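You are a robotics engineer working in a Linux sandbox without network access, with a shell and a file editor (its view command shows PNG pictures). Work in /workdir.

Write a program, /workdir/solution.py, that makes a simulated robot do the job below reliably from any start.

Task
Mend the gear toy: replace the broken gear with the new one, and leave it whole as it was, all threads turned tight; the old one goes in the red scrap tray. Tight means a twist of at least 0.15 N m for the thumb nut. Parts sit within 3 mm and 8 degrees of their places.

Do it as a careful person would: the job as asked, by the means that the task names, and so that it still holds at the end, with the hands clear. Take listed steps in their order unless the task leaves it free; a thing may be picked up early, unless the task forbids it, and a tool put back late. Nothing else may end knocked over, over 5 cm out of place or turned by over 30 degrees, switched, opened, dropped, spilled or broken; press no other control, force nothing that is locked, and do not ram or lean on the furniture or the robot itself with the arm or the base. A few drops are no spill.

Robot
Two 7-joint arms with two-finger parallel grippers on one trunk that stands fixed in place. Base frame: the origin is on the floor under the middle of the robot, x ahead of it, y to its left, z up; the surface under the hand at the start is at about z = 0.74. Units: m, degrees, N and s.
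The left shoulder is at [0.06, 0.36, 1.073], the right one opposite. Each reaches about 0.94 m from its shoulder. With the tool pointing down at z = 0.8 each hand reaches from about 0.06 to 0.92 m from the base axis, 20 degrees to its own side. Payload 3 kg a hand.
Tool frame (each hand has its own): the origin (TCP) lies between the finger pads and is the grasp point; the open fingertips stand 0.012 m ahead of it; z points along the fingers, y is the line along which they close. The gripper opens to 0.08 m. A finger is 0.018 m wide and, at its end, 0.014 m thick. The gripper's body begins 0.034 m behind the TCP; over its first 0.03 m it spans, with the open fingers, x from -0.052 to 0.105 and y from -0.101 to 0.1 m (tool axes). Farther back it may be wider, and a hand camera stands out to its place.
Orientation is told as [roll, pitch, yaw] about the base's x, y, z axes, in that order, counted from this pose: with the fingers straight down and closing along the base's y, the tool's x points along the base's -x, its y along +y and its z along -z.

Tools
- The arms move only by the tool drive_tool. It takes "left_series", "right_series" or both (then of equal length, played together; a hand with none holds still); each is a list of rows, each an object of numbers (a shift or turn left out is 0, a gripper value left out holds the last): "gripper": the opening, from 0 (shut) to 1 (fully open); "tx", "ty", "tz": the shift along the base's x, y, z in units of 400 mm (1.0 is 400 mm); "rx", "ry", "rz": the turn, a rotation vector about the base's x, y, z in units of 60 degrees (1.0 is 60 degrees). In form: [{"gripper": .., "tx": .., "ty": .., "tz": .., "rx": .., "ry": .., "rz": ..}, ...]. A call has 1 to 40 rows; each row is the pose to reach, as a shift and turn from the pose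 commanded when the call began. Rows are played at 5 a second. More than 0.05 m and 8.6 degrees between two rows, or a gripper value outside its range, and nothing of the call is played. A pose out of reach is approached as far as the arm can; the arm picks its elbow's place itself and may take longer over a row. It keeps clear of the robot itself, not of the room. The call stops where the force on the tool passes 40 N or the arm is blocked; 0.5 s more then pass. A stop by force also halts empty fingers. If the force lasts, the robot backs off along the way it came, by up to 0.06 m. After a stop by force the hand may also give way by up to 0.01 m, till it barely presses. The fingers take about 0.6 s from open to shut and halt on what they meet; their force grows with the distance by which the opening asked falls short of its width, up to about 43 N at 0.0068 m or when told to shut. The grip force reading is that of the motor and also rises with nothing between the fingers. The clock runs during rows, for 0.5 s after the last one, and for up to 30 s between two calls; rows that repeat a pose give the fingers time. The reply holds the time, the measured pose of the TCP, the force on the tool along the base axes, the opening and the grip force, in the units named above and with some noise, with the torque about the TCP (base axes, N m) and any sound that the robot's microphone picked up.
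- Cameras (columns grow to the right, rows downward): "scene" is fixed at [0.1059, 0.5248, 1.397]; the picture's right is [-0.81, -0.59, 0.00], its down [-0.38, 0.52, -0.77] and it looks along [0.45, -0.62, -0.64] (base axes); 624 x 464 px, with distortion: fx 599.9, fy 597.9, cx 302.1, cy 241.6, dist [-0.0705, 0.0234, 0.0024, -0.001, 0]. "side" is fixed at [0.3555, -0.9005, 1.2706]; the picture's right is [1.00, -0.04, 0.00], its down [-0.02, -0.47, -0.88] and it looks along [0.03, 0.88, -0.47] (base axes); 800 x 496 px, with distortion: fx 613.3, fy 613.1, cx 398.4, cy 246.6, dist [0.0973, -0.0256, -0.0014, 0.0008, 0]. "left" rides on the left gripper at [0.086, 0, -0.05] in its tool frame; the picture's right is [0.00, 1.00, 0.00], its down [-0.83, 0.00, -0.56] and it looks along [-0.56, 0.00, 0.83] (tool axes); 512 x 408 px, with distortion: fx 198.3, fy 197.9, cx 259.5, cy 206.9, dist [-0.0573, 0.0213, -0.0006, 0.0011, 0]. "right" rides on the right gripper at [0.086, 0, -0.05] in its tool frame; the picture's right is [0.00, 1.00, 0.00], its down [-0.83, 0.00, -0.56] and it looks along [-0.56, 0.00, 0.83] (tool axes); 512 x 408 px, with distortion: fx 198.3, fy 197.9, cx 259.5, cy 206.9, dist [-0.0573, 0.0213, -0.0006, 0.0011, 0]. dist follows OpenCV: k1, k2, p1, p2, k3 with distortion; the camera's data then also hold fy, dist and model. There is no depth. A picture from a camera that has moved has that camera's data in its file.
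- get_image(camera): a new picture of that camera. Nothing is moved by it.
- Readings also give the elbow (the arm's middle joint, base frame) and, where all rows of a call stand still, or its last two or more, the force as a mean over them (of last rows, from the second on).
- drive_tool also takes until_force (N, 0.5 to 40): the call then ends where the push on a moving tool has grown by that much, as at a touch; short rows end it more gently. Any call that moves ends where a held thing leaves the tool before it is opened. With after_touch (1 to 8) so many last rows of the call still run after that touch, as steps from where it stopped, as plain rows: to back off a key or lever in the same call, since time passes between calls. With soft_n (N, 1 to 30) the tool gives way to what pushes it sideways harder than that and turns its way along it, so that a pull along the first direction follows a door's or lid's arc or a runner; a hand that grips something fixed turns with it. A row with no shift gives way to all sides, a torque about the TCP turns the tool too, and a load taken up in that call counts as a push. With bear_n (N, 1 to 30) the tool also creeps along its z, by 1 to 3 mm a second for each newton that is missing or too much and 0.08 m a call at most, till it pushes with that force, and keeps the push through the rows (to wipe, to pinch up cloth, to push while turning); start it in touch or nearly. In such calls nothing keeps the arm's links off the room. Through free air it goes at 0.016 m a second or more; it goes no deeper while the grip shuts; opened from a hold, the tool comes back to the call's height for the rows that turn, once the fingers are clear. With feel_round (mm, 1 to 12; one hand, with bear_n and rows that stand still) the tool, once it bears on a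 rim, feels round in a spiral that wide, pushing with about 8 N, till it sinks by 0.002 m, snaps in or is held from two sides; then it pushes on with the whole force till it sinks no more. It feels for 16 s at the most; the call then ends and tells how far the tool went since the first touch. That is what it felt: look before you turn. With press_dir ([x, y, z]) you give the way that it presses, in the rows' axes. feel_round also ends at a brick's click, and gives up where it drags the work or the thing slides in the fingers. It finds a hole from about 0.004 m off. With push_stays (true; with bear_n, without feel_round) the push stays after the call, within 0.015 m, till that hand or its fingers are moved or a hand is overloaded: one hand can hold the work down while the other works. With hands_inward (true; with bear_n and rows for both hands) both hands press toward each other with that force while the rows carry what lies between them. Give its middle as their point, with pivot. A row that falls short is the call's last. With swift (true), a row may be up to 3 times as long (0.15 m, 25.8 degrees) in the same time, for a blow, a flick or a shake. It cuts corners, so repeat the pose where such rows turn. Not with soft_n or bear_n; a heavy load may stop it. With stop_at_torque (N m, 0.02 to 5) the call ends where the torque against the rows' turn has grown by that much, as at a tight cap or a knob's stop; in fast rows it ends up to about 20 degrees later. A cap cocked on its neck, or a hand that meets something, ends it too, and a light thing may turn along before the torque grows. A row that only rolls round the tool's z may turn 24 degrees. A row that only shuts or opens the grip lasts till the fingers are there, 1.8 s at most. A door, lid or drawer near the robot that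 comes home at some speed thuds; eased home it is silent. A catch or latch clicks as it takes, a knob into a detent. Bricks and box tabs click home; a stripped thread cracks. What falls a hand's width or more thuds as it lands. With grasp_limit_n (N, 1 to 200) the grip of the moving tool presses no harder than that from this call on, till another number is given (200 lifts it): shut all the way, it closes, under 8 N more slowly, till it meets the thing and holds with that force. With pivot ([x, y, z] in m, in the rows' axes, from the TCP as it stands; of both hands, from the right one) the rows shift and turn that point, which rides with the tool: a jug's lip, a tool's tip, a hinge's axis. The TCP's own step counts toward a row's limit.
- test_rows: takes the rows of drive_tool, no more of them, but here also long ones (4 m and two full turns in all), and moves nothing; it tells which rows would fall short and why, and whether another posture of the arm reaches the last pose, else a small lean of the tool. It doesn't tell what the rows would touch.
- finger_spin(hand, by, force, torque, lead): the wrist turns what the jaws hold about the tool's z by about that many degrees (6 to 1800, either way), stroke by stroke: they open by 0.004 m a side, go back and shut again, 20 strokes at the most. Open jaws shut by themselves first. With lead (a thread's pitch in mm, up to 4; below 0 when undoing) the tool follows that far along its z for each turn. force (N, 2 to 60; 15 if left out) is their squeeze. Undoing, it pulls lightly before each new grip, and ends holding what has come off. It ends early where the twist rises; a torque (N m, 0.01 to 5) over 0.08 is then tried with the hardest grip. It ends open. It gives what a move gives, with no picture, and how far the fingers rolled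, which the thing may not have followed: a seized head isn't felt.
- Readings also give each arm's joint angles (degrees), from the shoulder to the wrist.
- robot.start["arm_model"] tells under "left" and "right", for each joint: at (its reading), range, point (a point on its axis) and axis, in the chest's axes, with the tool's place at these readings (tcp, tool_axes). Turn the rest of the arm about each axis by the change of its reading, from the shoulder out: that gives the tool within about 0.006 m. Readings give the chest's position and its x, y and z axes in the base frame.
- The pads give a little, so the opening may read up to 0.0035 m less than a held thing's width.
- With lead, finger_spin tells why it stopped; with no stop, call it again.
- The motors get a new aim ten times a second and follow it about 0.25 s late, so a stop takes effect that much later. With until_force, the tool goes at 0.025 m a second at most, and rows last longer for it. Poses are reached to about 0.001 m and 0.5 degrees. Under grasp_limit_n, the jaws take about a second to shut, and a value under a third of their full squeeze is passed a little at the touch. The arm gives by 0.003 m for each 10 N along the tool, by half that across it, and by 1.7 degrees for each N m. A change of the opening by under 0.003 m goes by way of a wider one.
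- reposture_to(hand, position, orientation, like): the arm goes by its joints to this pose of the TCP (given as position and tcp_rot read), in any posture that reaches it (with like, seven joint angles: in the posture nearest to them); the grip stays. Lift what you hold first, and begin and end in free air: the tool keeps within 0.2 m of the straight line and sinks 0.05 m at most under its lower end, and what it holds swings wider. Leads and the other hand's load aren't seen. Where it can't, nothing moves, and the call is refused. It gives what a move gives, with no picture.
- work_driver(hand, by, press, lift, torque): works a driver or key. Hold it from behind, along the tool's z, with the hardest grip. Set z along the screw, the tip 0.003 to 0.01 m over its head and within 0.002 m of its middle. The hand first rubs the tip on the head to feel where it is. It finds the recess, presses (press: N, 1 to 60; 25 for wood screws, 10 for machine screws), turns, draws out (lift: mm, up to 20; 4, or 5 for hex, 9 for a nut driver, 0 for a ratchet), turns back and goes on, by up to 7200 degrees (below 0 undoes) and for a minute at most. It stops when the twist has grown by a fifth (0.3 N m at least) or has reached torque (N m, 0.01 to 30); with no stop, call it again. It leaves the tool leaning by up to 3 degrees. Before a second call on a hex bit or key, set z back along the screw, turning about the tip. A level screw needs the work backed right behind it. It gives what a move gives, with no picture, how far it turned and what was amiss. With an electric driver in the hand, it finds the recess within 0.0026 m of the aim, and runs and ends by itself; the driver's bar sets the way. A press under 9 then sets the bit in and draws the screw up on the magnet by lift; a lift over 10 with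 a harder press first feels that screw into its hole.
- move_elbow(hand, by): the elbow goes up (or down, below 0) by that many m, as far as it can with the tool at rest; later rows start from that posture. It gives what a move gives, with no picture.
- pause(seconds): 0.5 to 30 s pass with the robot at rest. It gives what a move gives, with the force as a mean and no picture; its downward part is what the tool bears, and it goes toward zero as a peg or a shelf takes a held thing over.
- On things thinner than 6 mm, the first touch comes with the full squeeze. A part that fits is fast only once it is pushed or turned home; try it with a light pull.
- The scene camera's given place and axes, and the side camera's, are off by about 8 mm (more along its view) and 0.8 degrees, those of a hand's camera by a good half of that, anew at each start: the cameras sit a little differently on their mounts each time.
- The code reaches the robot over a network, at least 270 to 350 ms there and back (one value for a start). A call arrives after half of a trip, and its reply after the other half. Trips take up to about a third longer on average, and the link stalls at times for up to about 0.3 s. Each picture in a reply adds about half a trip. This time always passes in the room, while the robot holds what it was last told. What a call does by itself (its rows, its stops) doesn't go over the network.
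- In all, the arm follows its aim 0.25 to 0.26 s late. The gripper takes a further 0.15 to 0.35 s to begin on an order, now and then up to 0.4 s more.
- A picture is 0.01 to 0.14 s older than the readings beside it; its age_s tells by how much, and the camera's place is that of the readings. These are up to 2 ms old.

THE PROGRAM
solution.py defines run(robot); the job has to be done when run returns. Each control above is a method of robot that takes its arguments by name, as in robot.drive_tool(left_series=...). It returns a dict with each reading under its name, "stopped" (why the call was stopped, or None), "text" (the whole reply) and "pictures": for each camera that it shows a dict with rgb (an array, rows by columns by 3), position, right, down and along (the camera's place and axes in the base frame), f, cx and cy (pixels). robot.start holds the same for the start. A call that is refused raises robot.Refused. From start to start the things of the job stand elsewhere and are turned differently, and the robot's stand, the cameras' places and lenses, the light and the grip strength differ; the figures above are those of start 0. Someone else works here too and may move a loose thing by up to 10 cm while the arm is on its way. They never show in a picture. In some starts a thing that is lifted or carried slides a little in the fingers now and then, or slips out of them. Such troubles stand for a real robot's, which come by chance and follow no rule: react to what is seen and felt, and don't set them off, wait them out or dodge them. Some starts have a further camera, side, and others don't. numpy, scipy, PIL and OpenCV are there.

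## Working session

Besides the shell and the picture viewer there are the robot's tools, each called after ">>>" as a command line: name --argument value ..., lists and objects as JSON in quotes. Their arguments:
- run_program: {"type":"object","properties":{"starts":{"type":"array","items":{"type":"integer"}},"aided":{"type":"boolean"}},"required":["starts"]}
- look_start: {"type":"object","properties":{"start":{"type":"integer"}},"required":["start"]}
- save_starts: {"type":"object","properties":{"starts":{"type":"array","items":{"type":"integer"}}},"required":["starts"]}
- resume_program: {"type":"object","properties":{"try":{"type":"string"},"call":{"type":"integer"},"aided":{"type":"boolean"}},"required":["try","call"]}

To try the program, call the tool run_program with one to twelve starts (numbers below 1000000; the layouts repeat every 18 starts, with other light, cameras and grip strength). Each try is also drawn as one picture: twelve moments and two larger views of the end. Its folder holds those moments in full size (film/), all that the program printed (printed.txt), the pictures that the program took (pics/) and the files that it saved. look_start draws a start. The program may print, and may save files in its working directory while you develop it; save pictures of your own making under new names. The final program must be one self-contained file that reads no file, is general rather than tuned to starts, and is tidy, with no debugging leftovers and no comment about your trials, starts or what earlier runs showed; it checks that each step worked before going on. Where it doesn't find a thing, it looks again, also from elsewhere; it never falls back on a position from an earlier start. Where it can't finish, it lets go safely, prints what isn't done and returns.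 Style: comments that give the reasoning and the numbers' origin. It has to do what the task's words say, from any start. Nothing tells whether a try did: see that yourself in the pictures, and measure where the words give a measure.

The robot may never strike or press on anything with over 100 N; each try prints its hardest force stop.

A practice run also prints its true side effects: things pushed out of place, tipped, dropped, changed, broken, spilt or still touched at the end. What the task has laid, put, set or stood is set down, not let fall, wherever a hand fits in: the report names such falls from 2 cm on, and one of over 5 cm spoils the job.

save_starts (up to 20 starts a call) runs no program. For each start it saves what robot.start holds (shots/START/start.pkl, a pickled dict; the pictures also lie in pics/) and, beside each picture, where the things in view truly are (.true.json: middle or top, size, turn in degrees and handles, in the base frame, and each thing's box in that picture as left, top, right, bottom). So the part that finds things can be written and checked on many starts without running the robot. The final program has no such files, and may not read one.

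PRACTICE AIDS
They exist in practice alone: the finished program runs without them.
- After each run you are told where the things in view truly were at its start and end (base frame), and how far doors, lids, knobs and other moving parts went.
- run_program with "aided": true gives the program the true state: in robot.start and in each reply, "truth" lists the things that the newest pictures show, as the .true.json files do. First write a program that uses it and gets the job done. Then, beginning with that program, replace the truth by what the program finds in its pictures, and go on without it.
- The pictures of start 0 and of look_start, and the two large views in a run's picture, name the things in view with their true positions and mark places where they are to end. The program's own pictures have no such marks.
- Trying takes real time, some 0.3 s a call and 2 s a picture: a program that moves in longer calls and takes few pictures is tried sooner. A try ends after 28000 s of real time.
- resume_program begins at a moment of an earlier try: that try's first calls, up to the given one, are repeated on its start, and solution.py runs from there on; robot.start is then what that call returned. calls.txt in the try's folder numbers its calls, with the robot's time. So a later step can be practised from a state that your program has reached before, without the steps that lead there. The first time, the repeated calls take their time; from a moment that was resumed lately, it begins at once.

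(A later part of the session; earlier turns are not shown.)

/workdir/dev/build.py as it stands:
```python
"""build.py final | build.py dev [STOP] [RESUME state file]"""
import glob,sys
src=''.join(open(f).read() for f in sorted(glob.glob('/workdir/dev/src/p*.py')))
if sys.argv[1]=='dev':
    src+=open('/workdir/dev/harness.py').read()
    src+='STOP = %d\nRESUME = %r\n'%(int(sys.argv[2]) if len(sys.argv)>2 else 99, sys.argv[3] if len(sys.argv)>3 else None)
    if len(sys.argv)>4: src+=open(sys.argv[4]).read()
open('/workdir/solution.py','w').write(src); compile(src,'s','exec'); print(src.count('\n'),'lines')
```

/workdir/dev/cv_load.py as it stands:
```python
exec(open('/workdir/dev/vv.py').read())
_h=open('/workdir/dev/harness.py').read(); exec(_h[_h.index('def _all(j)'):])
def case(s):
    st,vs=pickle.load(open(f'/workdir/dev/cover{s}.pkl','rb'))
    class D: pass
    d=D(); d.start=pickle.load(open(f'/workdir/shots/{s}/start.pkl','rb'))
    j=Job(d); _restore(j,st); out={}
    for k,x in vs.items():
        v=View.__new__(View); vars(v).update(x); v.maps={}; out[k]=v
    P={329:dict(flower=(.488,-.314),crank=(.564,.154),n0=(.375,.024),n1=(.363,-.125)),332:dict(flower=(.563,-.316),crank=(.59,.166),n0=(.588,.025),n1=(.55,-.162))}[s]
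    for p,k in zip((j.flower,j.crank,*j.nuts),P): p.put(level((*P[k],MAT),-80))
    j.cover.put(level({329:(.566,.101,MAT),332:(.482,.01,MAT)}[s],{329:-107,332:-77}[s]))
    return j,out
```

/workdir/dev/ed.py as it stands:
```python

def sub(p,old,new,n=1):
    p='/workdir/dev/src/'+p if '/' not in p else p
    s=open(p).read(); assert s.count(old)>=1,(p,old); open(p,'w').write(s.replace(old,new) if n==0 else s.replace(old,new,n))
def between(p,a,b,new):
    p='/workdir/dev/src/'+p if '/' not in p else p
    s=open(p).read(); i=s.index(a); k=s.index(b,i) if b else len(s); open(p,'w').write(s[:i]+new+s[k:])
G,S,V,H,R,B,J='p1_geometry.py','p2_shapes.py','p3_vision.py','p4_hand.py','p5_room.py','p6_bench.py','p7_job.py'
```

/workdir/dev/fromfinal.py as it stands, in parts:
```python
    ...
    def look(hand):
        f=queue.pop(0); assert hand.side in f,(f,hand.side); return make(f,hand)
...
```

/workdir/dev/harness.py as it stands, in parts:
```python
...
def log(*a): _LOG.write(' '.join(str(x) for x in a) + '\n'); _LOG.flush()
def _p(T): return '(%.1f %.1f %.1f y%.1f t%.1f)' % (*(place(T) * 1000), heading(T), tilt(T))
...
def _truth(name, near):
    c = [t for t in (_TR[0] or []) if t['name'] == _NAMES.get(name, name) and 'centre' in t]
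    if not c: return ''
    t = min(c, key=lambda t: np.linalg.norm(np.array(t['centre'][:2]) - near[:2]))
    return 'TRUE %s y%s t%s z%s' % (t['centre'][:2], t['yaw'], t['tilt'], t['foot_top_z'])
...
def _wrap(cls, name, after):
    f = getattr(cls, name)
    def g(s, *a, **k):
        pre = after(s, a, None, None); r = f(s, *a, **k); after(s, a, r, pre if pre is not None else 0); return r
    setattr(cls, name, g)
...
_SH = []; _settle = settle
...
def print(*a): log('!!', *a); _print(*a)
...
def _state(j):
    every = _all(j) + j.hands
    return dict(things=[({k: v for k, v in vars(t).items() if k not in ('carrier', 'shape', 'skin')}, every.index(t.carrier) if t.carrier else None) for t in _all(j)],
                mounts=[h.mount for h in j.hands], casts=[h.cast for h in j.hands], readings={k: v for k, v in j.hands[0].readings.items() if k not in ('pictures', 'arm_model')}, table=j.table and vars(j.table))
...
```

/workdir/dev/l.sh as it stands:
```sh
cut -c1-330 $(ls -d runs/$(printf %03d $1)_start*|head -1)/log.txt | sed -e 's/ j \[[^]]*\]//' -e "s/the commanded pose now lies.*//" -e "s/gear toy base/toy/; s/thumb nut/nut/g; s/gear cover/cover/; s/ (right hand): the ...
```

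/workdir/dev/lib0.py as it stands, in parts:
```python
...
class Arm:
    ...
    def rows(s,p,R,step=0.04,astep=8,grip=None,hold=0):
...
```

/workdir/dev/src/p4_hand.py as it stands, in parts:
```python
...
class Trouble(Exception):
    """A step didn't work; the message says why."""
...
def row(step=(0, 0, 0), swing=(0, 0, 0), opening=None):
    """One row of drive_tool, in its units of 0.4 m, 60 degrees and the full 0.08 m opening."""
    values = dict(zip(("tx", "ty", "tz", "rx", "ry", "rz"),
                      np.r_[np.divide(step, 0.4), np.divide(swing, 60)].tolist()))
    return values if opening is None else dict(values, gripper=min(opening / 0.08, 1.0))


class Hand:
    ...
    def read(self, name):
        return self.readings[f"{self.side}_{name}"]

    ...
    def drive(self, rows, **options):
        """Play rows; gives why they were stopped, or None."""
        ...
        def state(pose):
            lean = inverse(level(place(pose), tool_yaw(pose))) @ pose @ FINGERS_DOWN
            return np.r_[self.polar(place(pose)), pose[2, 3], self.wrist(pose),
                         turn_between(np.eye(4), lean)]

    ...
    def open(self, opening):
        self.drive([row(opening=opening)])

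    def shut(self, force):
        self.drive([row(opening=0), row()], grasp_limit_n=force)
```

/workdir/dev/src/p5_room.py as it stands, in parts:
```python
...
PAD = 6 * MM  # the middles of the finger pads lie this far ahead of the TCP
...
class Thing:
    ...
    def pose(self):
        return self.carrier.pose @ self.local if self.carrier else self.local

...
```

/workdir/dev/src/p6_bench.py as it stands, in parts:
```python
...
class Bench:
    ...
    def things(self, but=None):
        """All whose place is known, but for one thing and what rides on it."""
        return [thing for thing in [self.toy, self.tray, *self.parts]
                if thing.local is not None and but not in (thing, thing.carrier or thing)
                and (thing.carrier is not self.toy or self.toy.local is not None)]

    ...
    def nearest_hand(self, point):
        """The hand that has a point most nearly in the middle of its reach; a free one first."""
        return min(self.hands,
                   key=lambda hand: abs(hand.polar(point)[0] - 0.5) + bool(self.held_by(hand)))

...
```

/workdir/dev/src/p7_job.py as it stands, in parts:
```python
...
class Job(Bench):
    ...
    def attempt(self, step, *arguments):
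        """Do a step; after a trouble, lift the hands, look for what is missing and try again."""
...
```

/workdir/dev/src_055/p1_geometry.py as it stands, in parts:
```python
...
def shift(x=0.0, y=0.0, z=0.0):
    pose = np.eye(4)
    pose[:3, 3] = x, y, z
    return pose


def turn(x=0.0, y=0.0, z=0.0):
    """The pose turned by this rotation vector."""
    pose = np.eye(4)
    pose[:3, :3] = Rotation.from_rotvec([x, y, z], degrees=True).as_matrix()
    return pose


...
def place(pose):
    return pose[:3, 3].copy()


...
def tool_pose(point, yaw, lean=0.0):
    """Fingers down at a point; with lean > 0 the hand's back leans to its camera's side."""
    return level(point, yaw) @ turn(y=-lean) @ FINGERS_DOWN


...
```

View /workdir/dev/a.png

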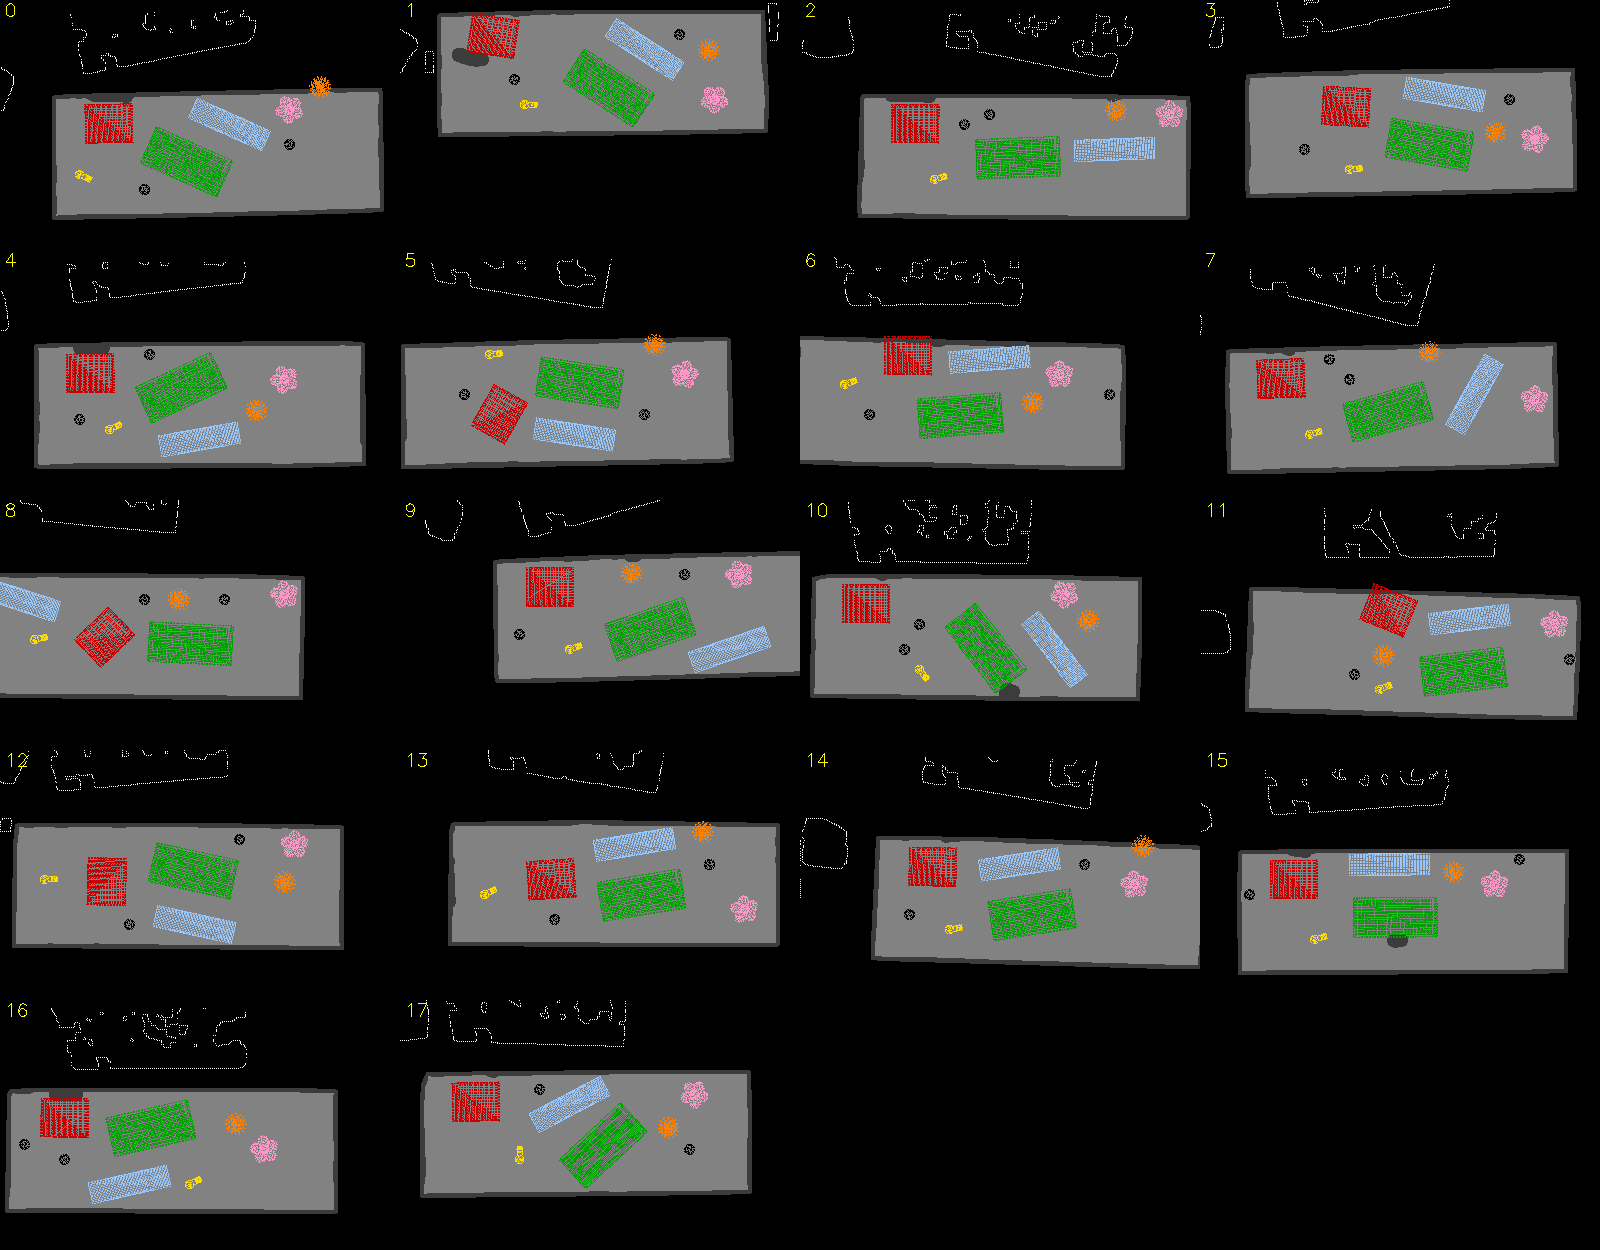

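```bash
cd /workdir; cat > /tmp/mk.py <<'EOF'
exec(open('/workdir/dev/cv_load.py').read())
import shutil
for s,clock,N in ((329,483.7,207),(332,496.6,208)):
    j,_=case(s)
    os.makedirs(f'/workdir/dev/r{s}',exist_ok=True)
    shutil.copy(f'/workdir/shots/{s}/start.pkl',f'/workdir/dev/r{s}/start.pkl')
    st=_state(j); st['readings']['clock']=clock
    pickle.dump((5,st,N),open(f'/workdir/dev/r{s}/state.pkl','wb'))
    print([ (t.name,pp(t.pose)) for t in j.things()][:12])
EOF
python3 /tmp/mk.py | cut -c1-900
cat > dev/x_cover.py <<'EOF'
def _lc(s, a, r, pre):
    if pre is None: _SH.clear(); return 1
    log('   lie', a[1].name, ' '.join('%.2f' % x for x in _SH[-4:]), '-> %.2f' % r[0], _p(r[1]), 'down', a[1].face_down, 'sure', a[1].face_sure, 'near', _p(a[2]), _truth(a[1].name, place(a[2])))
_wrap(Bench, 'lie_of_cover', _lc)
def HOOK(job, index):
    if index == 5 and RESUME:
        for hand in job.hands: hand.drive([row()])
        job.lost.append(job.cover)
EOF
python3 dev/build.py dev 99 /workdir/dev/r329/state.pkl,/workdir/dev/r332/state.pkl dev/x_cover.py
```

```text
[('toy', '[466.83 -50.96 749.  ] yaw -98.70 tilt 0.0'), ('scrap tray', '[386.43 154.33 749.  ] yaw 154.46 tilt 0.0'), ('crank gear', '[473.18  -9.44 768.  ] yaw -83.70 tilt 0.0'), ('flower gear', '[460.47 -92.47 768.  ] yaw -83.70 tilt 0.0'), ('broken gear', '[466.83 -50.96 768.  ] yaw -98.70 tilt 0.0'), ('cover', '[566. 101. 749.] yaw -107.00 tilt 0.0'), ('thumb nut', '[375.  24. 749.] yaw -80.00 tilt 0.0'), ('thumb nut', '[ 363. -125.  749.] yaw -80.00 tilt 0.0'), ('crank', '[564. 154. 749.] yaw -80.00 tilt 0.0'), ('flower wheel', '[ 488. -314.  749.] yaw -80.00 tilt 0.0'), ('new gear', '[ 561.65 -236.09  749.  ] yaw 11.71 tilt 0.0')]
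[('toy', '[439.93 -78.34 749.  ] yaw -92.73 tilt 0.0'), ('scrap tray', '[456.28 136.21 749.  ] yaw 134.13 tilt 0.0'), ('crank gear', '[441.92 -36.39 768.  ] yaw -77.73 tilt 0.0'), ('flower gear', '[ 437.93 -120.29  768.  ] yaw -77.73 tilt 0.0'), ('broken gear', '[439.93 -78.34 768.  ] yaw -92.73 tilt 0.0'), ('cover', '[482.  10. 749.] yaw -77.00 tilt 0.0'), ('thumb nut', '[588.  25. 749.] yaw -80.00 tilt 0.0'), ('thumb nut', '[ 550. -162.  749.] yaw -80.00 tilt 0.0'), ('crank', '[590. 166. 749.] yaw -80.00 tilt 0.0'), ('flower wheel', '[ 563. -316.  749.] yaw -80.00 tilt 0.0'), ('new gear', '[550.55 -47.64 749.  ] yaw 6.06 tilt 0.0')]
2249 lines
```

>>> resume_program --try "057_start329" --call 207 --aided true

```text
start 329: the program ran to its end; ended at 1352 s after 374 calls; force stops 0; side effects: none; picture: runs/059_start329/film.png
truly, at the start (base frame, m): gear toy base middle [0.467, -0.05, 0.777], turned -99.0 degrees; crank gear middle [0.473, -0.009, 0.788], turned -84.0 degrees; flower gear middle [0.461, -0.092, 0.788], turned -84.0 degrees; new gear middle [0.561, -0.237, 0.759], turned -10.0 degrees; gear cover middle [0.467, -0.05, 0.795], turned -99.0 degrees; thumb nut middle [0.48, 0.033, 0.801], turned -99.0 degrees; thumb nut middle [0.454, -0.133, 0.801], turned -99.0 degrees; crank middle [0.474, -0.019, 0.819], turned -84.0 degrees; flower wheel middle [0.461, -0.094, 0.816], turned -84.0 degrees; broken gear middle [0.47, -0.051, 0.778], turned -99.0 degrees; scrap top [0.394, 0.148, 0.753], turned -34.0 degrees; gear toy leaflet middle [0.778, 0.085, 0.873], turned -100.0 degrees; red scrap tray middle [0.394, 0.148, 0.761], turned -34.0 degrees; tennis ball middle [0.609, 0.492, 0.777], turned 102.0 degrees;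 white odds dish middle [0.609, 0.492, 0.751], turned -77.0 degrees; repair board middle [0.417, -0.016, 0.744], turned -89.0 degrees
truly, at the end (base frame, m): gear toy base middle [0.465, -0.052, 0.777], turned -98.0 degrees; crank gear middle [0.472, -0.01, 0.788], turned -112.0 degrees; flower gear middle [0.459, -0.093, 0.788], turned -81.0 degrees; new gear middle [0.466, -0.051, 0.778], turned 13.0 degrees; gear cover middle [0.465, -0.052, 0.795], turned -98.0 degrees; thumb nut middle [0.478, 0.031, 0.801], turned -129.0 degrees; thumb nut middle [0.453, -0.135, 0.801], turned 62.0 degrees; crank middle [0.473, -0.021, 0.819], turned -82.0 degrees; flower wheel middle [0.459, -0.095, 0.816], turned -82.0 degrees; broken gear middle [0.395, 0.147, 0.763], turned -93.0 degrees; scrap top [0.394, 0.148, 0.753], turned -34.0 degrees; repair board middle [0.418, -0.016, 0.744], turned -89.0 degrees; tennis ball middle [0.609, 0.492, 0.777], turned 102.0 degrees; red scrap tray middle [0.394, 0.148, 0.761], turned -34.0 degrees; white odds dish middle [0.609, 0.492, 0.751], turned -77.0 degrees; gear toy leaflet middle [0.778, 0.085, 0.873], turned -100.0 degrees
Trying again: the cover isn't where it was.
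Trying again: the new gear has been moved.
Trying again: the crank isn't where it was.
Trying again: the crank isn't where it was.
Trying again: the crank isn't where it was.
DONE 1352.2 real 1197 cpu 82 mem 319
```

```bash
cd /workdir; grep -n "^==\|lie \|grip \|!!\|hold \|recognise" runs/059_start329/log.txt | cut -c1-230 | sed 's/TRUE/T/' | head -70
```

```text
4:== 5 lift off the cover call 209 real 2 cpu 1
13:   lie cover 0.48 0.31 0.59 0.59 -> 0.59 (562.8 101.8 757.9 y-106.5 t23.8) down True sure False near (552.5 95.0 749.0 y-90.0 t0.0) T [0.566, 0.101] y-107.0 t161 z[0.748, 0.781]
14:   recognise cover True (562.8 101.8 757.9 y-106.5 t23.8)T [0.566, 0.101] y-107.0 t161 z[0.748, 0.781]
15:   grip cover right lean part 0 world 1 h 10 w 53 resid 2 awk 5.6
28:!! Trying again: the cover isn't where it was.
40:   lie cover 0.49 0.25 0.64 0.65 -> 0.65 (592.8 100.4 748.6 y-108.6 t18.6) down True sure False near (550.0 90.0 749.0 y-90.0 t0.0) T [0.595, 0.1] y-109.0 t161 z[0.74, 0.768]
41:   recognise cover True (592.8 100.4 748.6 y-108.6 t18.6)T [0.595, 0.1] y-109.0 t161 z[0.74, 0.768]
42:   grip cover left lean part -0 world 0 h 8 w 53 resid 0 awk 16.2
55:   hold cover share 0.97 in tool [20.7 -1.3 12.7] was [20.6  0.  13. ] turned [ 0.4  0.3 -0.1] (486.8 274.2 769.2 y-63.8 t0.7) T [0.488, 0.274] y-64.0 t173 z[0.766, 0.784]
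62:== 6 put the broken gear in the tray call 253 real 112 cpu 13
63:   grip broken gear left lean part -0 world -0 h 14 w 16 resid 0 awk 3.9
76:   hold broken gear share 0.77 in tool [ 1.1 -0.3 20.2] was [ 0.  -0.1 19.9] turned [ 0.1  0.8 -7. ] (386.8 155.2 798.3 y-78.5 t0.8) T [0.39, 0.155] y-77.0 t1 z[0.798, 0.819]
84:== 7 fit the new gear call 269 real 158 cpu 16
85:   grip new gear right lean part -0 world -0 h 14 w 16 resid 0 awk 0.6
90:!! Trying again: the new gear has been moved.
97:   grip new gear right lean part -0 world -0 h 14 w 17 resid 0 awk 1.0
109:   hold new gear share 0.92 in tool [ 1.7  0.  20.1] was [ 0.   0.  20.5] turned [ 0.   0.9 -0.3] (466.4 -52.6 806.9 y37.1 t0.9) T [0.467, -0.052] y15.0 t0 z[0.807, 0.827]
126:== 8 put the cover back call 299 real 248 cpu 19
134:   lie cover 0.53 0.54 0.56 0.55 -> 0.56 (488.2 274.5 749.0 y-62.9 t0.0) down True sure True near (487.8 274.8 749.0 y-63.1 t0.0) T [0.488, 0.275] y-63.0 t180 z[0.749, 0.76]
135:   grip cover left lean part -0 world -0 h 8 w 53 resid 0 awk 0.0
149:   hold cover share 0.24 in tool [ 0.2  0.  13.5] was [ 0.2  0.  13.5] turned [0. 0. 0.] (449.7 -13.5 980.2 y25.6 t90.1) T [0.45, -0.008] y18.0 t90 z[0.879, 1.08]
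163:   hold cover share 0.81 in tool [-39.2   0.1  15.6] was [-40.   -0.   13.3] turned [-0.1  3.2  0.3] (349.0 -236.4 766.7 y-59.9 t3.6) T [0.349, -0.237] y-60.0 t3 z[0.761, 0.783]
170:   grip cover right lean part -0 world -0 h 8 w 53 resid 0 awk 1.7
183:   hold cover share 0.91 in tool [-0.8  0.3 21.1] was [-0.1  0.  13.5] turned [-0.   0.4  0.1] (387.0 -37.8 824.9 y-98.1 t0.5) T [0.387, -0.039] y-98.0 t0 z[0.825, 0.836]
198:== 9 screw a thumb nut tight call 359 real 439 cpu 26
199:   grip thumb nut right lean part -0 world -0 h 10 w 25 resid 0 awk 1.5
211:   hold thumb nut share 0.72 in tool [-1.4 -0.  14.2] was [-0.5 -0.  15.2] turned [-0.   0.1 -0. ] (476.9 33.7 831.3 y51.3 t0.5) T [0.477, 0.033] y-94.0 t0 z[0.831, 0.845]
258:== 10 screw a thumb nut tight call 414 real 657 cpu 27
259:   grip thumb nut right lean part -0 world -0 h 10 w 25 resid 0 awk 5.2
271:   hold thumb nut share 0.71 in tool [-0.3  0.  14.7] was [ 0.3  0.  15.6] turned [-0.  -0.3 -0.1] (452.2 -133.3 831.1 y20.7 t0.5) T [0.452, -0.134] y91.0 t0 z[0.831, 0.845]
312:== 11 push the crank home call 463 real 860 cpu 29
313:   grip crank left lean part -0 world -0 h 14 w 21 resid 0 awk 0.4
318:!! Trying again: the crank isn't where it was.
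328:   lie crank 0.86 0.87 0.86 0.87 0.87 0.85 0.14 -> 0.87 (575.6 177.9 761.1 y-106.0 t114.3) near (585.4 168.8 749.0 y-84.3 t0.0) T [0.592, 0.161] y-106.0 t113 z[0.732, 0.774]
329:   recognise crank True (575.6 177.9 761.1 y-106.0 t114.3)T [0.592, 0.161] y-106.0 t113 z[0.732, 0.774]
330:   grip crank left lean part 76 world -38 h 26 w 43 resid 44 awk 19.3
344:   hold crank share 0.59 in tool [25.6 10.8 13. ] was [25.  10.7 13.3] turned [-0.   0.5  0.4] (537.9 251.3 775.9 y-143.5 t44.9) T [0.539, 0.233] y-143.0 t43 z[0.768, 0.818]
351:!! Trying again: the crank isn't where it was.
361:   lie crank 0.78 0.78 0.77 0.78 0.79 0.78 0.17 -> 0.79 (537.0 241.1 760.6 y-145.4 t91.6) near (543.9 229.8 749.0 y-108.2 t0.0) T [0.54, 0.217] y-145.0 t90 z[0.745, 0.772]
362:   recognise crank True (537.0 241.1 760.6 y-145.4 t91.6)T [0.54, 0.217] y-145.0 t90 z[0.745, 0.772]
363:   grip crank left lean part 47 world -45 h 18 w 42 resid 18 awk 2.1
376:   hold crank share 0.53 in tool [10.5 10.2 18.7] was [12.6 10.7 18.5] turned [ 0.  -7.2 -2.8] (538.1 236.1 772.7 y-137.2 t11.0) T [0.533, 0.225] y-138.0 t16 z[0.768, 0.818]
383:!! Trying again: the crank isn't where it was.
393:   lie crank 0.83 0.82 0.83 0.82 0.48 0.49 0.27 -> 0.83 (530.3 237.9 757.1 y-121.1 t43.6) near (521.3 220.4 749.0 y-129.4 t0.0) T [0.519, 0.218] y-120.0 t44 z[0.734, 0.796]
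394:   recognise crank True (530.3 237.9 757.1 y-121.1 t43.6)T [0.519, 0.218] y-120.0 t44 z[0.734, 0.796]
395:   grip crank left lean part 13 world -31 h 20 w 21 resid 0 awk 1.3
409:   hold crank share 0.58 in tool [ 4.5  0.1 26. ] was [ 4.7  0.2 25.8] turned [ 0.  -0.6 -0.3] (471.0 -10.2 832.4 y-82.8 t0.6) T [0.472, -0.021] y-81.0 t2 z[0.832, 0.877]
425:== 12 push the flower wheel home call 548 real 1126 cpu 82
426:   grip flower wheel right lean part -0 world -0 h 34 w 21 resid 0 awk 0.0
439:   hold flower wheel share 0.74 in tool [ 1.   0.3 39.1] was [ 0.4  0.2 39.4] turned [-0.1  0.7 -0.2] (459.4 -94.3 833.1 y-82.9 t0.7) T [0.46, -0.096] y-82.0 t0 z[0.833, 0.871]
455:== 13 look the toy over call 572 real 1179 cpu 82
466:!! DONE 1352.2 real 1197 cpu 82 mem 319
```

View /workdir/runs/059_start329/film.png

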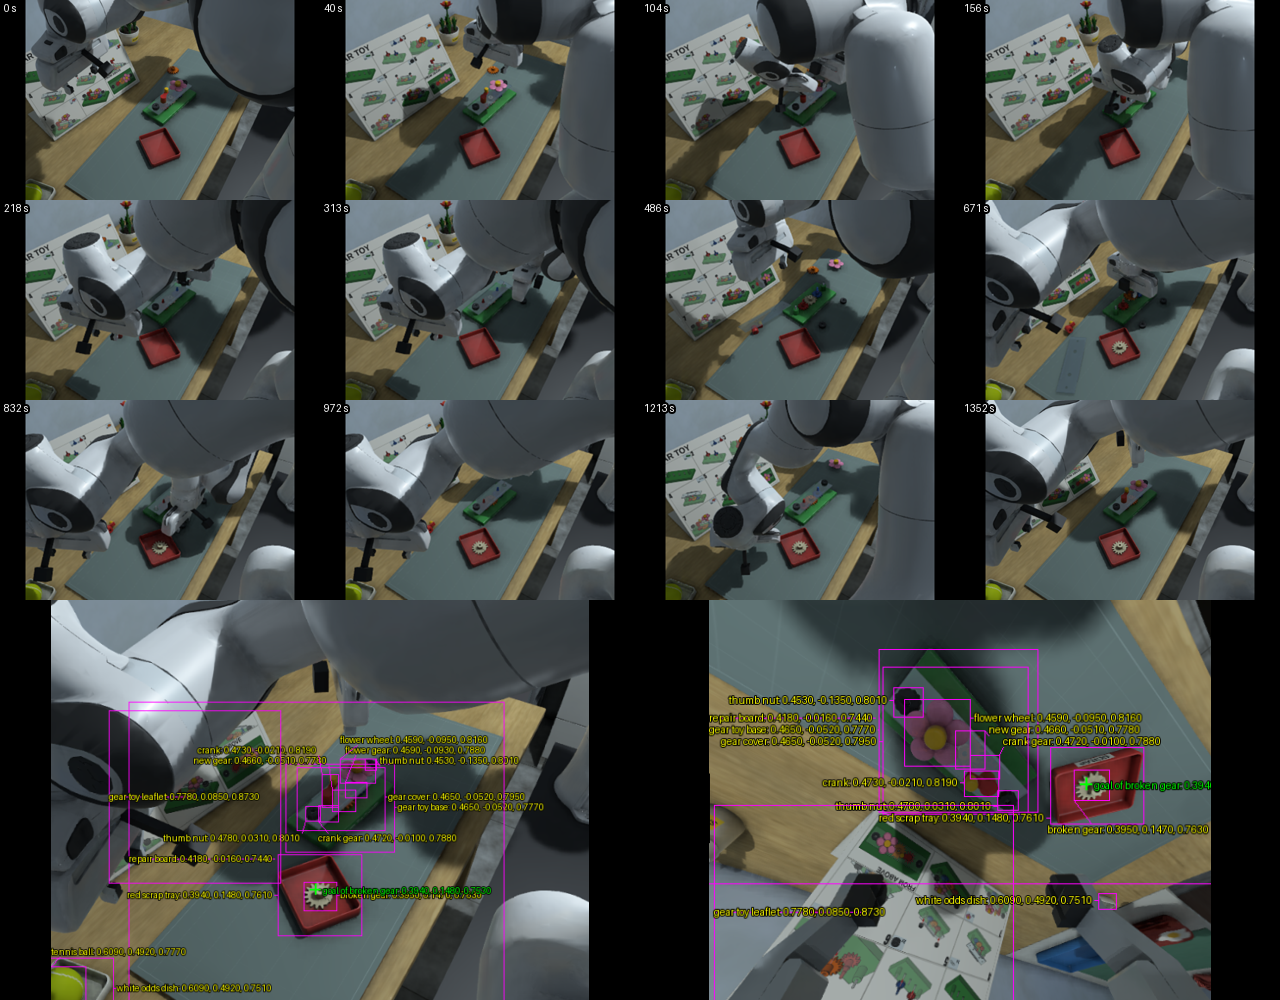

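```bash
cd /workdir; f=runs/059_start329/log.txt; (sed -n '15,28p;42,56p' $f; echo ...; sed -n '135,170p' $f) | sed -e 's/ j \[[^]]*\]//' -e "s/the commanded pose now lies.*//" -e "s/ (right hand): the force on the tool changed by as much as was asked//" | grep -v "pic[0-9]" | cut -c1-200
```

```text
   grip cover right lean part 0 world 1 h 10 w 53 resid 2 awk 5.6
#218 507s l x16 [0.4649, 0.4694, 0.9312] [0.2, 0.3, -144.7] w 0.0796 F [0.3, -0.5, 0.7] Tz -0.04  
#219 513s r x23 [0.5637, 0.0588, 0.9299] [0.0, -0.1, 54.7] w 0.0695 F [0.5, 0.2, -0.4] Tz 0.0  
#220 516s r x9 [0.5627, 0.0581, 0.818] [9.7, -1.2, 73.6] w 0.0695 F [0.3, 0.2, 0.1] Tz 0.02  
   measure cover True 0.50 (563.9 100.9 761.3 y-106.5 t23.8) change (0.5 -0.2 3.6 y0.0 t0.0) TRUE [0.566, 0.101] y-107.0 t161 z[0.748, 0.781]
   measure cover True 0.50 (563.9 100.9 761.3 y-106.5 t23.8) change (0.5 -0.2 3.6 y0.0 t0.0) TRUE [0.566, 0.101] y-107.0 t161 z[0.748, 0.781]
#222 519s r x8 [0.5578, 0.0614, 0.783] [9.6, -1.2, 73.6] w 0.0695 F [-0.5, -0.4, 0.2] Tz 0.0 {'until_force': 6} 
#223 520s r x2 [0.5575, 0.0598, 0.7794] [10.0, -1.5, 73.1] w 0.0695 F [-0.1, 0.7, -0.5] Tz -0.01 {'until_force': 6} 
#224 522s r x2 [0.5567, 0.061, 0.776] [10.0, -1.6, 73.6] w 0.0695 F [-0.1, -0.2, -0.2] Tz 0.0 {'until_force': 6} 
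#225 526s r x2 [0.5571, 0.0612, 0.7758] [9.5, -1.5, 73.6] w 0.0 F [-0.24, 0.02, 2.37] Tz 0.03 {'grasp_limit_n': 25} 
#226 527s r x1 [0.5564, 0.0609, 0.7758] [9.4, -1.5, 73.6] w 0.0697 F [0.15, -0.12, 0.31] Tz -0.04  
#227 529s r x4 [0.5634, 0.058, 0.8207] [9.4, -1.5, 73.6] w 0.0697 F [-0.2, -1.2, -0.5] Tz -0.04  
!! Trying again: the cover isn't where it was.
   grip cover left lean part -0 world 0 h 8 w 53 resid 0 awk 16.2
#239 561s l x14 [0.5977, 0.0784, 0.8055] [-11.6, -0.4, -108.4] w 0.0695 F [0.8, -0.2, 0.0] Tz 0.0  
   measure cover True 0.84 (592.8 101.2 748.4 y-108.6 t18.6) change (-0.7 -0.1 -0.2 y-0.0 t0.0) TRUE [0.595, 0.1] y-109.0 t161 z[0.74, 0.768]
   measure cover True 0.84 (592.8 101.2 748.4 y-108.6 t18.6) change (-0.7 -0.1 -0.2 y-0.0 t0.0) TRUE [0.595, 0.1] y-109.0 t161 z[0.74, 0.768]
#241 564s l x9 [0.5913, 0.0795, 0.7694] [-11.7, 0.1, -108.8] w 0.0695 F [-0.1, -0.7, -0.2] Tz 0.01 {'until_force': 6} 
#242 566s l x3 [0.5906, 0.0809, 0.7645] [-11.7, 0.1, -108.8] w 0.0695 F [-0.8, 2.0, -0.2] Tz 0.0 {'until_force': 6} 
#243 567s l x2 [0.5901, 0.082, 0.7615] [-11.3, -0.2, -108.3] w 0.0697 F [-0.2, -0.2, 0.9] Tz -0.01 {'until_force': 6} 
#244 568s l x2 [0.5903, 0.0806, 0.7622] [-11.8, -0.2, -108.7] w 0.0696 F [-1.2, 0.6, 2.8] Tz 0.08 {'until_force': 6} 
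#245 570s l x2 [0.5898, 0.0804, 0.7608] [-11.6, -0.1, -108.7] w 0.0538 F [0.14, -0.13, 0.64] Tz -0.04 {'grasp_limit_n': 25} 
#246 572s l x6 [0.5898, 0.0809, 0.7856] [-11.6, -0.2, -108.7] w 0.0538 F [0.2, -0.4, -0.2] Tz 0.0 {'until_force': 3} 
#247 580s l x17 [0.4971, 0.2562, 0.7819] [-0.3, 0.0, -64.0] w 0.0538 F [-0.1, 0.0, -0.9] Tz 0.01  
   hold cover share 0.97 in tool [20.7 -1.3 12.7] was [20.6  0.  13. ] turned [ 0.4  0.3 -0.1] (486.8 274.2 769.2 y-63.8 t0.7) TRUE [0.488, 0.274] y-64.0 t173 z[0.766, 0.784]
#249 582s l x5 [0.4973, 0.2572, 0.7669] [0.2, 0.0, -63.5] w 0.0538 F [-0.9, -0.5, -0.3] Tz -0.02 {'until_force': 3} 
...
   grip cover left lean part -0 world -0 h 8 w 53 resid 0 awk 0.0
#307 706s l x11 [0.4894, 0.2746, 0.8078] [0.0, 0.0, -62.9] w 0.0699 F [-0.2, -0.1, -0.1] Tz -0.01  
   measure cover True 0.85 (488.0 274.0 749.0 y-63.3 t0.0) change (0.3 -0.4 0.0 y-0.4 t0.0) TRUE [0.488, 0.275] y-63.0 t180 z[0.749, 0.76]
#309 709s l x9 [0.487, 0.2744, 0.7701] [-0.1, 0.0, -63.5] w 0.0699 F [-0.2, -0.1, -0.2] Tz -0.03 {'until_force': 6} 
#310 711s l x2 [0.4876, 0.2735, 0.7659] [-0.1, 0.0, -62.9] w 0.0699 F [0.1, 0.4, 0.5] Tz -0.01 {'until_force': 6} 
#311 712s l x2 [0.4884, 0.2741, 0.7625] [0.0, 0.0, -63.5] w 0.0699 F [-0.7, 0.4, 0.0] Tz -0.01 {'until_force': 6} 
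#312 714s l x2 [0.4883, 0.274, 0.7625] [0.0, 0.0, -63.4] w 0.0534 F [-0.02, -0.05, -0.03] Tz 0.0 {'grasp_limit_n': 25} 
#313 716s l x6 [0.4884, 0.2745, 0.7863] [0.0, 0.0, -63.4] w 0.0534 F [0.7, 0.5, 0.0] Tz 0.01 {'until_force': 3} 
#314 718s r x5 [0.466, -0.2509, 0.9303] [-0.1, 0.0, 60.3] w 0.0333 F [-0.4, -0.2, -0.1] Tz 0.01  
#315 725s l x29 [0.45, 0.1998, 0.9793] [-152.6, -89.8, 62.6] w 0.0533 F [0.2, 0.4, -1.7] Tz -0.02  
#316 730s r x20 [0.4497, -0.2006, 0.9804] [-136.2, -89.9, -134.0] w 0.0693 F [0.1, -1.1, -0.6] Tz 0.0  
#317 733s l x10 [0.4497, 0.0, 0.9803] [-144.5, -89.9, 54.5] w 0.0533 F [-0.7, -0.1, 0.2] Tz 0.01  
   hold cover share 0.24 in tool [ 0.2  0.  13.5] was [ 0.2  0.  13.5] turned [0. 0. 0.] (449.7 -13.5 980.2 y25.6 t90.1) TRUE [0.45, -0.008] y18.0 t90 z[0.879, 1.08]
#319 736s r x5 [0.4488, -0.0603, 0.9402] [58.5, -89.6, 31.8] w 0.0693 F [-0.6, 0.5, -0.5] Tz -0.03  
#320 738s r x9 [0.4502, -0.0243, 0.9404] [54.2, -89.6, 36.0] w 0.0693 F [-0.7, -0.1, 0.4] Tz 0.0 {'until_force': 6} 
#321 740s r x3 [0.4495, -0.0187, 0.94] [-107.2, -89.9, -163.1] w 0.0693 F [0.4, -0.6, 0.0] Tz 0.0 {'until_force': 6} 
#322 741s r x2 [0.45, -0.0164, 0.9405] [55.4, -89.6, 34.8] w 0.0693 F [-0.1, 0.2, -0.5] Tz 0.01 {'until_force': 6} 
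#323 742s r x2 [0.45, -0.0164, 0.9405] [54.1, -89.6, 36.1] w 0.0693 F [0.2, -0.2, -0.2] Tz 0.01 {'until_force': 6} 
#324 745s r x2 [0.4495, -0.0157, 0.9401] [144.2, -89.7, -54.4] w 0.0538 F [-0.34, -0.16, 0.27] Tz -0.02 {'grasp_limit_n': 25} 
#325 746s l x1 [0.4498, -0.0002, 0.9802] [-160.1, -89.9, 70.1] w 0.0695 F [0.17, -0.09, -0.45] Tz 0.03  
#326 749s l x10 [0.4494, 0.1997, 0.9805] [-118.7, -90.0, 28.8] w 0.0695 F [-0.5, 0.0, 0.0] Tz 0.01  
#327 753s l x16 [0.4501, 0.2001, 0.9795] [0.3, 0.1, -89.8] w 0.0695 F [0.4, 1.0, -0.3] Tz 0.0  
#328 756s r x9 [0.45, -0.1997, 0.9791] [129.4, -89.8, -39.4] w 0.0538 F [0.7, -1.0, -0.4] Tz 0.04  
#329 760s r x16 [0.4505, -0.2007, 0.9809] [0.2, 0.0, 90.1] w 0.0538 F [-1.0, 0.7, 0.1] Tz -0.04  
#330 767s r x26 [0.3292, -0.2026, 0.7823] [-0.2, 0.0, -59.7] w 0.0538 F [-1.0, 0.3, -0.2] Tz 0.04  
   hold cover share 0.81 in tool [-39.2   0.1  15.6] was [-40.   -0.   13.3] turned [-0.1  3.2  0.3] (349.0 -236.4 766.7 y-59.9 t3.6) TRUE [0.349, -0.237] y-60.0 t3 z[0.761, 0.783]
#332 770s r x5 [0.3304, -0.2032, 0.7668] [-0.4, -3.8, -59.9] w 0.0538 F [-0.8, -0.3, -0.4] Tz -0.03 {'until_force': 3} 
#333 771s r x12 [0.33, -0.2034, 0.7626] [-0.4, -3.6, -59.8] w 0.0538 F [0.2, 0.0, -1.6] Tz 0.0 {'until_force': 2} ["stopped in row 4; 
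#334 773s r x1 [0.33, -0.2033, 0.7627] [-0.4, -3.6, -59.8] w 0.0698 F [0.13, 0.1, 0.04] Tz -0.01  
#335 774s r x4 [0.3285, -0.2006, 0.8073] [-0.4, -3.6, -59.9] w 0.0698 F [-0.4, 0.6, 0.3] Tz -0.03  
   measure cover True 0.85 (350.2 -237.5 749.0 y-60.0 t0.0) change (-0.4 0.4 0.0 y0.1 t0.0) TRUE [0.35, -0.238] y-60.0 t0 z[0.749, 0.76]
   grip cover right lean part -0 world -0 h 8 w 53 resid 0 awk 1.7
```

```bash
cd /workdir; cat > /tmp/e.py <<'EOF'
exec(open('/workdir/dev/ed.py').read())
between(R,'''        """Anywhere along its ribs; if it lies aslant''','''

class Table:''','''        """Anywhere along its ribs; if it lies aslant, the fingers need only follow part way.

        With each of these rolls and steps back, both fingertips still reach 3 mm down its sides.
        """
        rolls = [(roll, 0) for roll in (0, -7, 7, -14, 14)] + [(roll, 0.003) for roll in (0, -7, 7)]
        for x, yaw, (roll, back) in itertools.product((0, -0.02, 0.02, -0.04, 0.04), (0, 180),
                                                      rolls):
            middle = shift(x, 0, self.grip - PAD) @ turn(x=roll)
            yield middle @ tool_pose((0, 0, PAD + back), yaw), self.width
''')
EOF
python3 /tmp/e.py
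cat > dev/x_cdrop.py <<'EOF'
def _lc(s, a, r, pre):
    if pre is None: _SH.clear(); return 1
    log('   lie', a[1].name, ' '.join('%.2f' % x for x in _SH[-4:]), '-> %.2f' % r[0], _p(r[1]), 'down', a[1].face_down, 'sure', a[1].face_sure, 'near', _p(a[2]), _truth(a[1].name, place(a[2])))
_wrap(Bench, 'lie_of_cover', _lc)
_LEFT = [None]; _drive = Hand.drive
def _drive2(s, rows, **o):
    job = _JOB[0]
    if _LEFT[0] is not None and job.cover.carrier is s and 'bear_n' not in o:
        last = np.zeros(3)
        for k, r in enumerate(rows):
            p = np.array([r['tx'], r['ty'], r['tz']]) * 0.4; _LEFT[0] -= np.linalg.norm(p - last); last = p
            if _LEFT[0] < 0:
                _LEFT[0] = None; k = max(k - 1, 0)
                _drive(s, rows[:k] + [dict(r, gripper=0.85) for r in (rows[k:k + 3] + rows[-1:] * 3)[:3]])
                _drive(s, [row((0, 0, 0.015)), row((0, 0, 0.03))]); s.shut(25)
                log('DROP', _p(job.cover.pose), 'toy', _p(job.toy.pose))
                raise Trouble('dropped on purpose')
    return _drive(s, rows, **o)
Hand.drive = _drive2
def _report(job, tag):
    job.nearest_hand(place(job.cover.pose)).look()
    log('RESULT', tag, _p(job.cover.pose), _truth('cover', place(job.cover.pose)), '| toy', _p(job.toy.pose), _truth('toy', place(job.toy.pose)))
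def HOOK(job, index):
    rng = np.random.default_rng(int(job.toy.pose[0, 3] * 1e6) + index) if index else None
    if index == 5: _LEFT[0] = rng.uniform(0.04, 0.15)
    if index == 6: _LEFT[0] = None; _report(job, 'uncover')
    if index == 8:
        for step, lo, hi in ((job.fit_cover, 0.13, 0.26), (job.uncover, 0.04, 0.13), (job.fit_cover, 0.08, 0.24)):
            if job.hands[0].readings['clock'] > 950: break
            _LEFT[0] = rng.uniform(lo, hi); log('== 8', step.__name__, 'call', _N[0])
            pickle.dump((8, _state(job), _N[0]), open('state08_%d.pkl' % _N[0], 'wb'))
            job.attempt(step); _LEFT[0] = None; _report(job, step.__name__)
        print('DONE'); return True
EOF
python3 dev/build.py dev 9 "" dev/x_cdrop.py
```

```text
2278 lines
```

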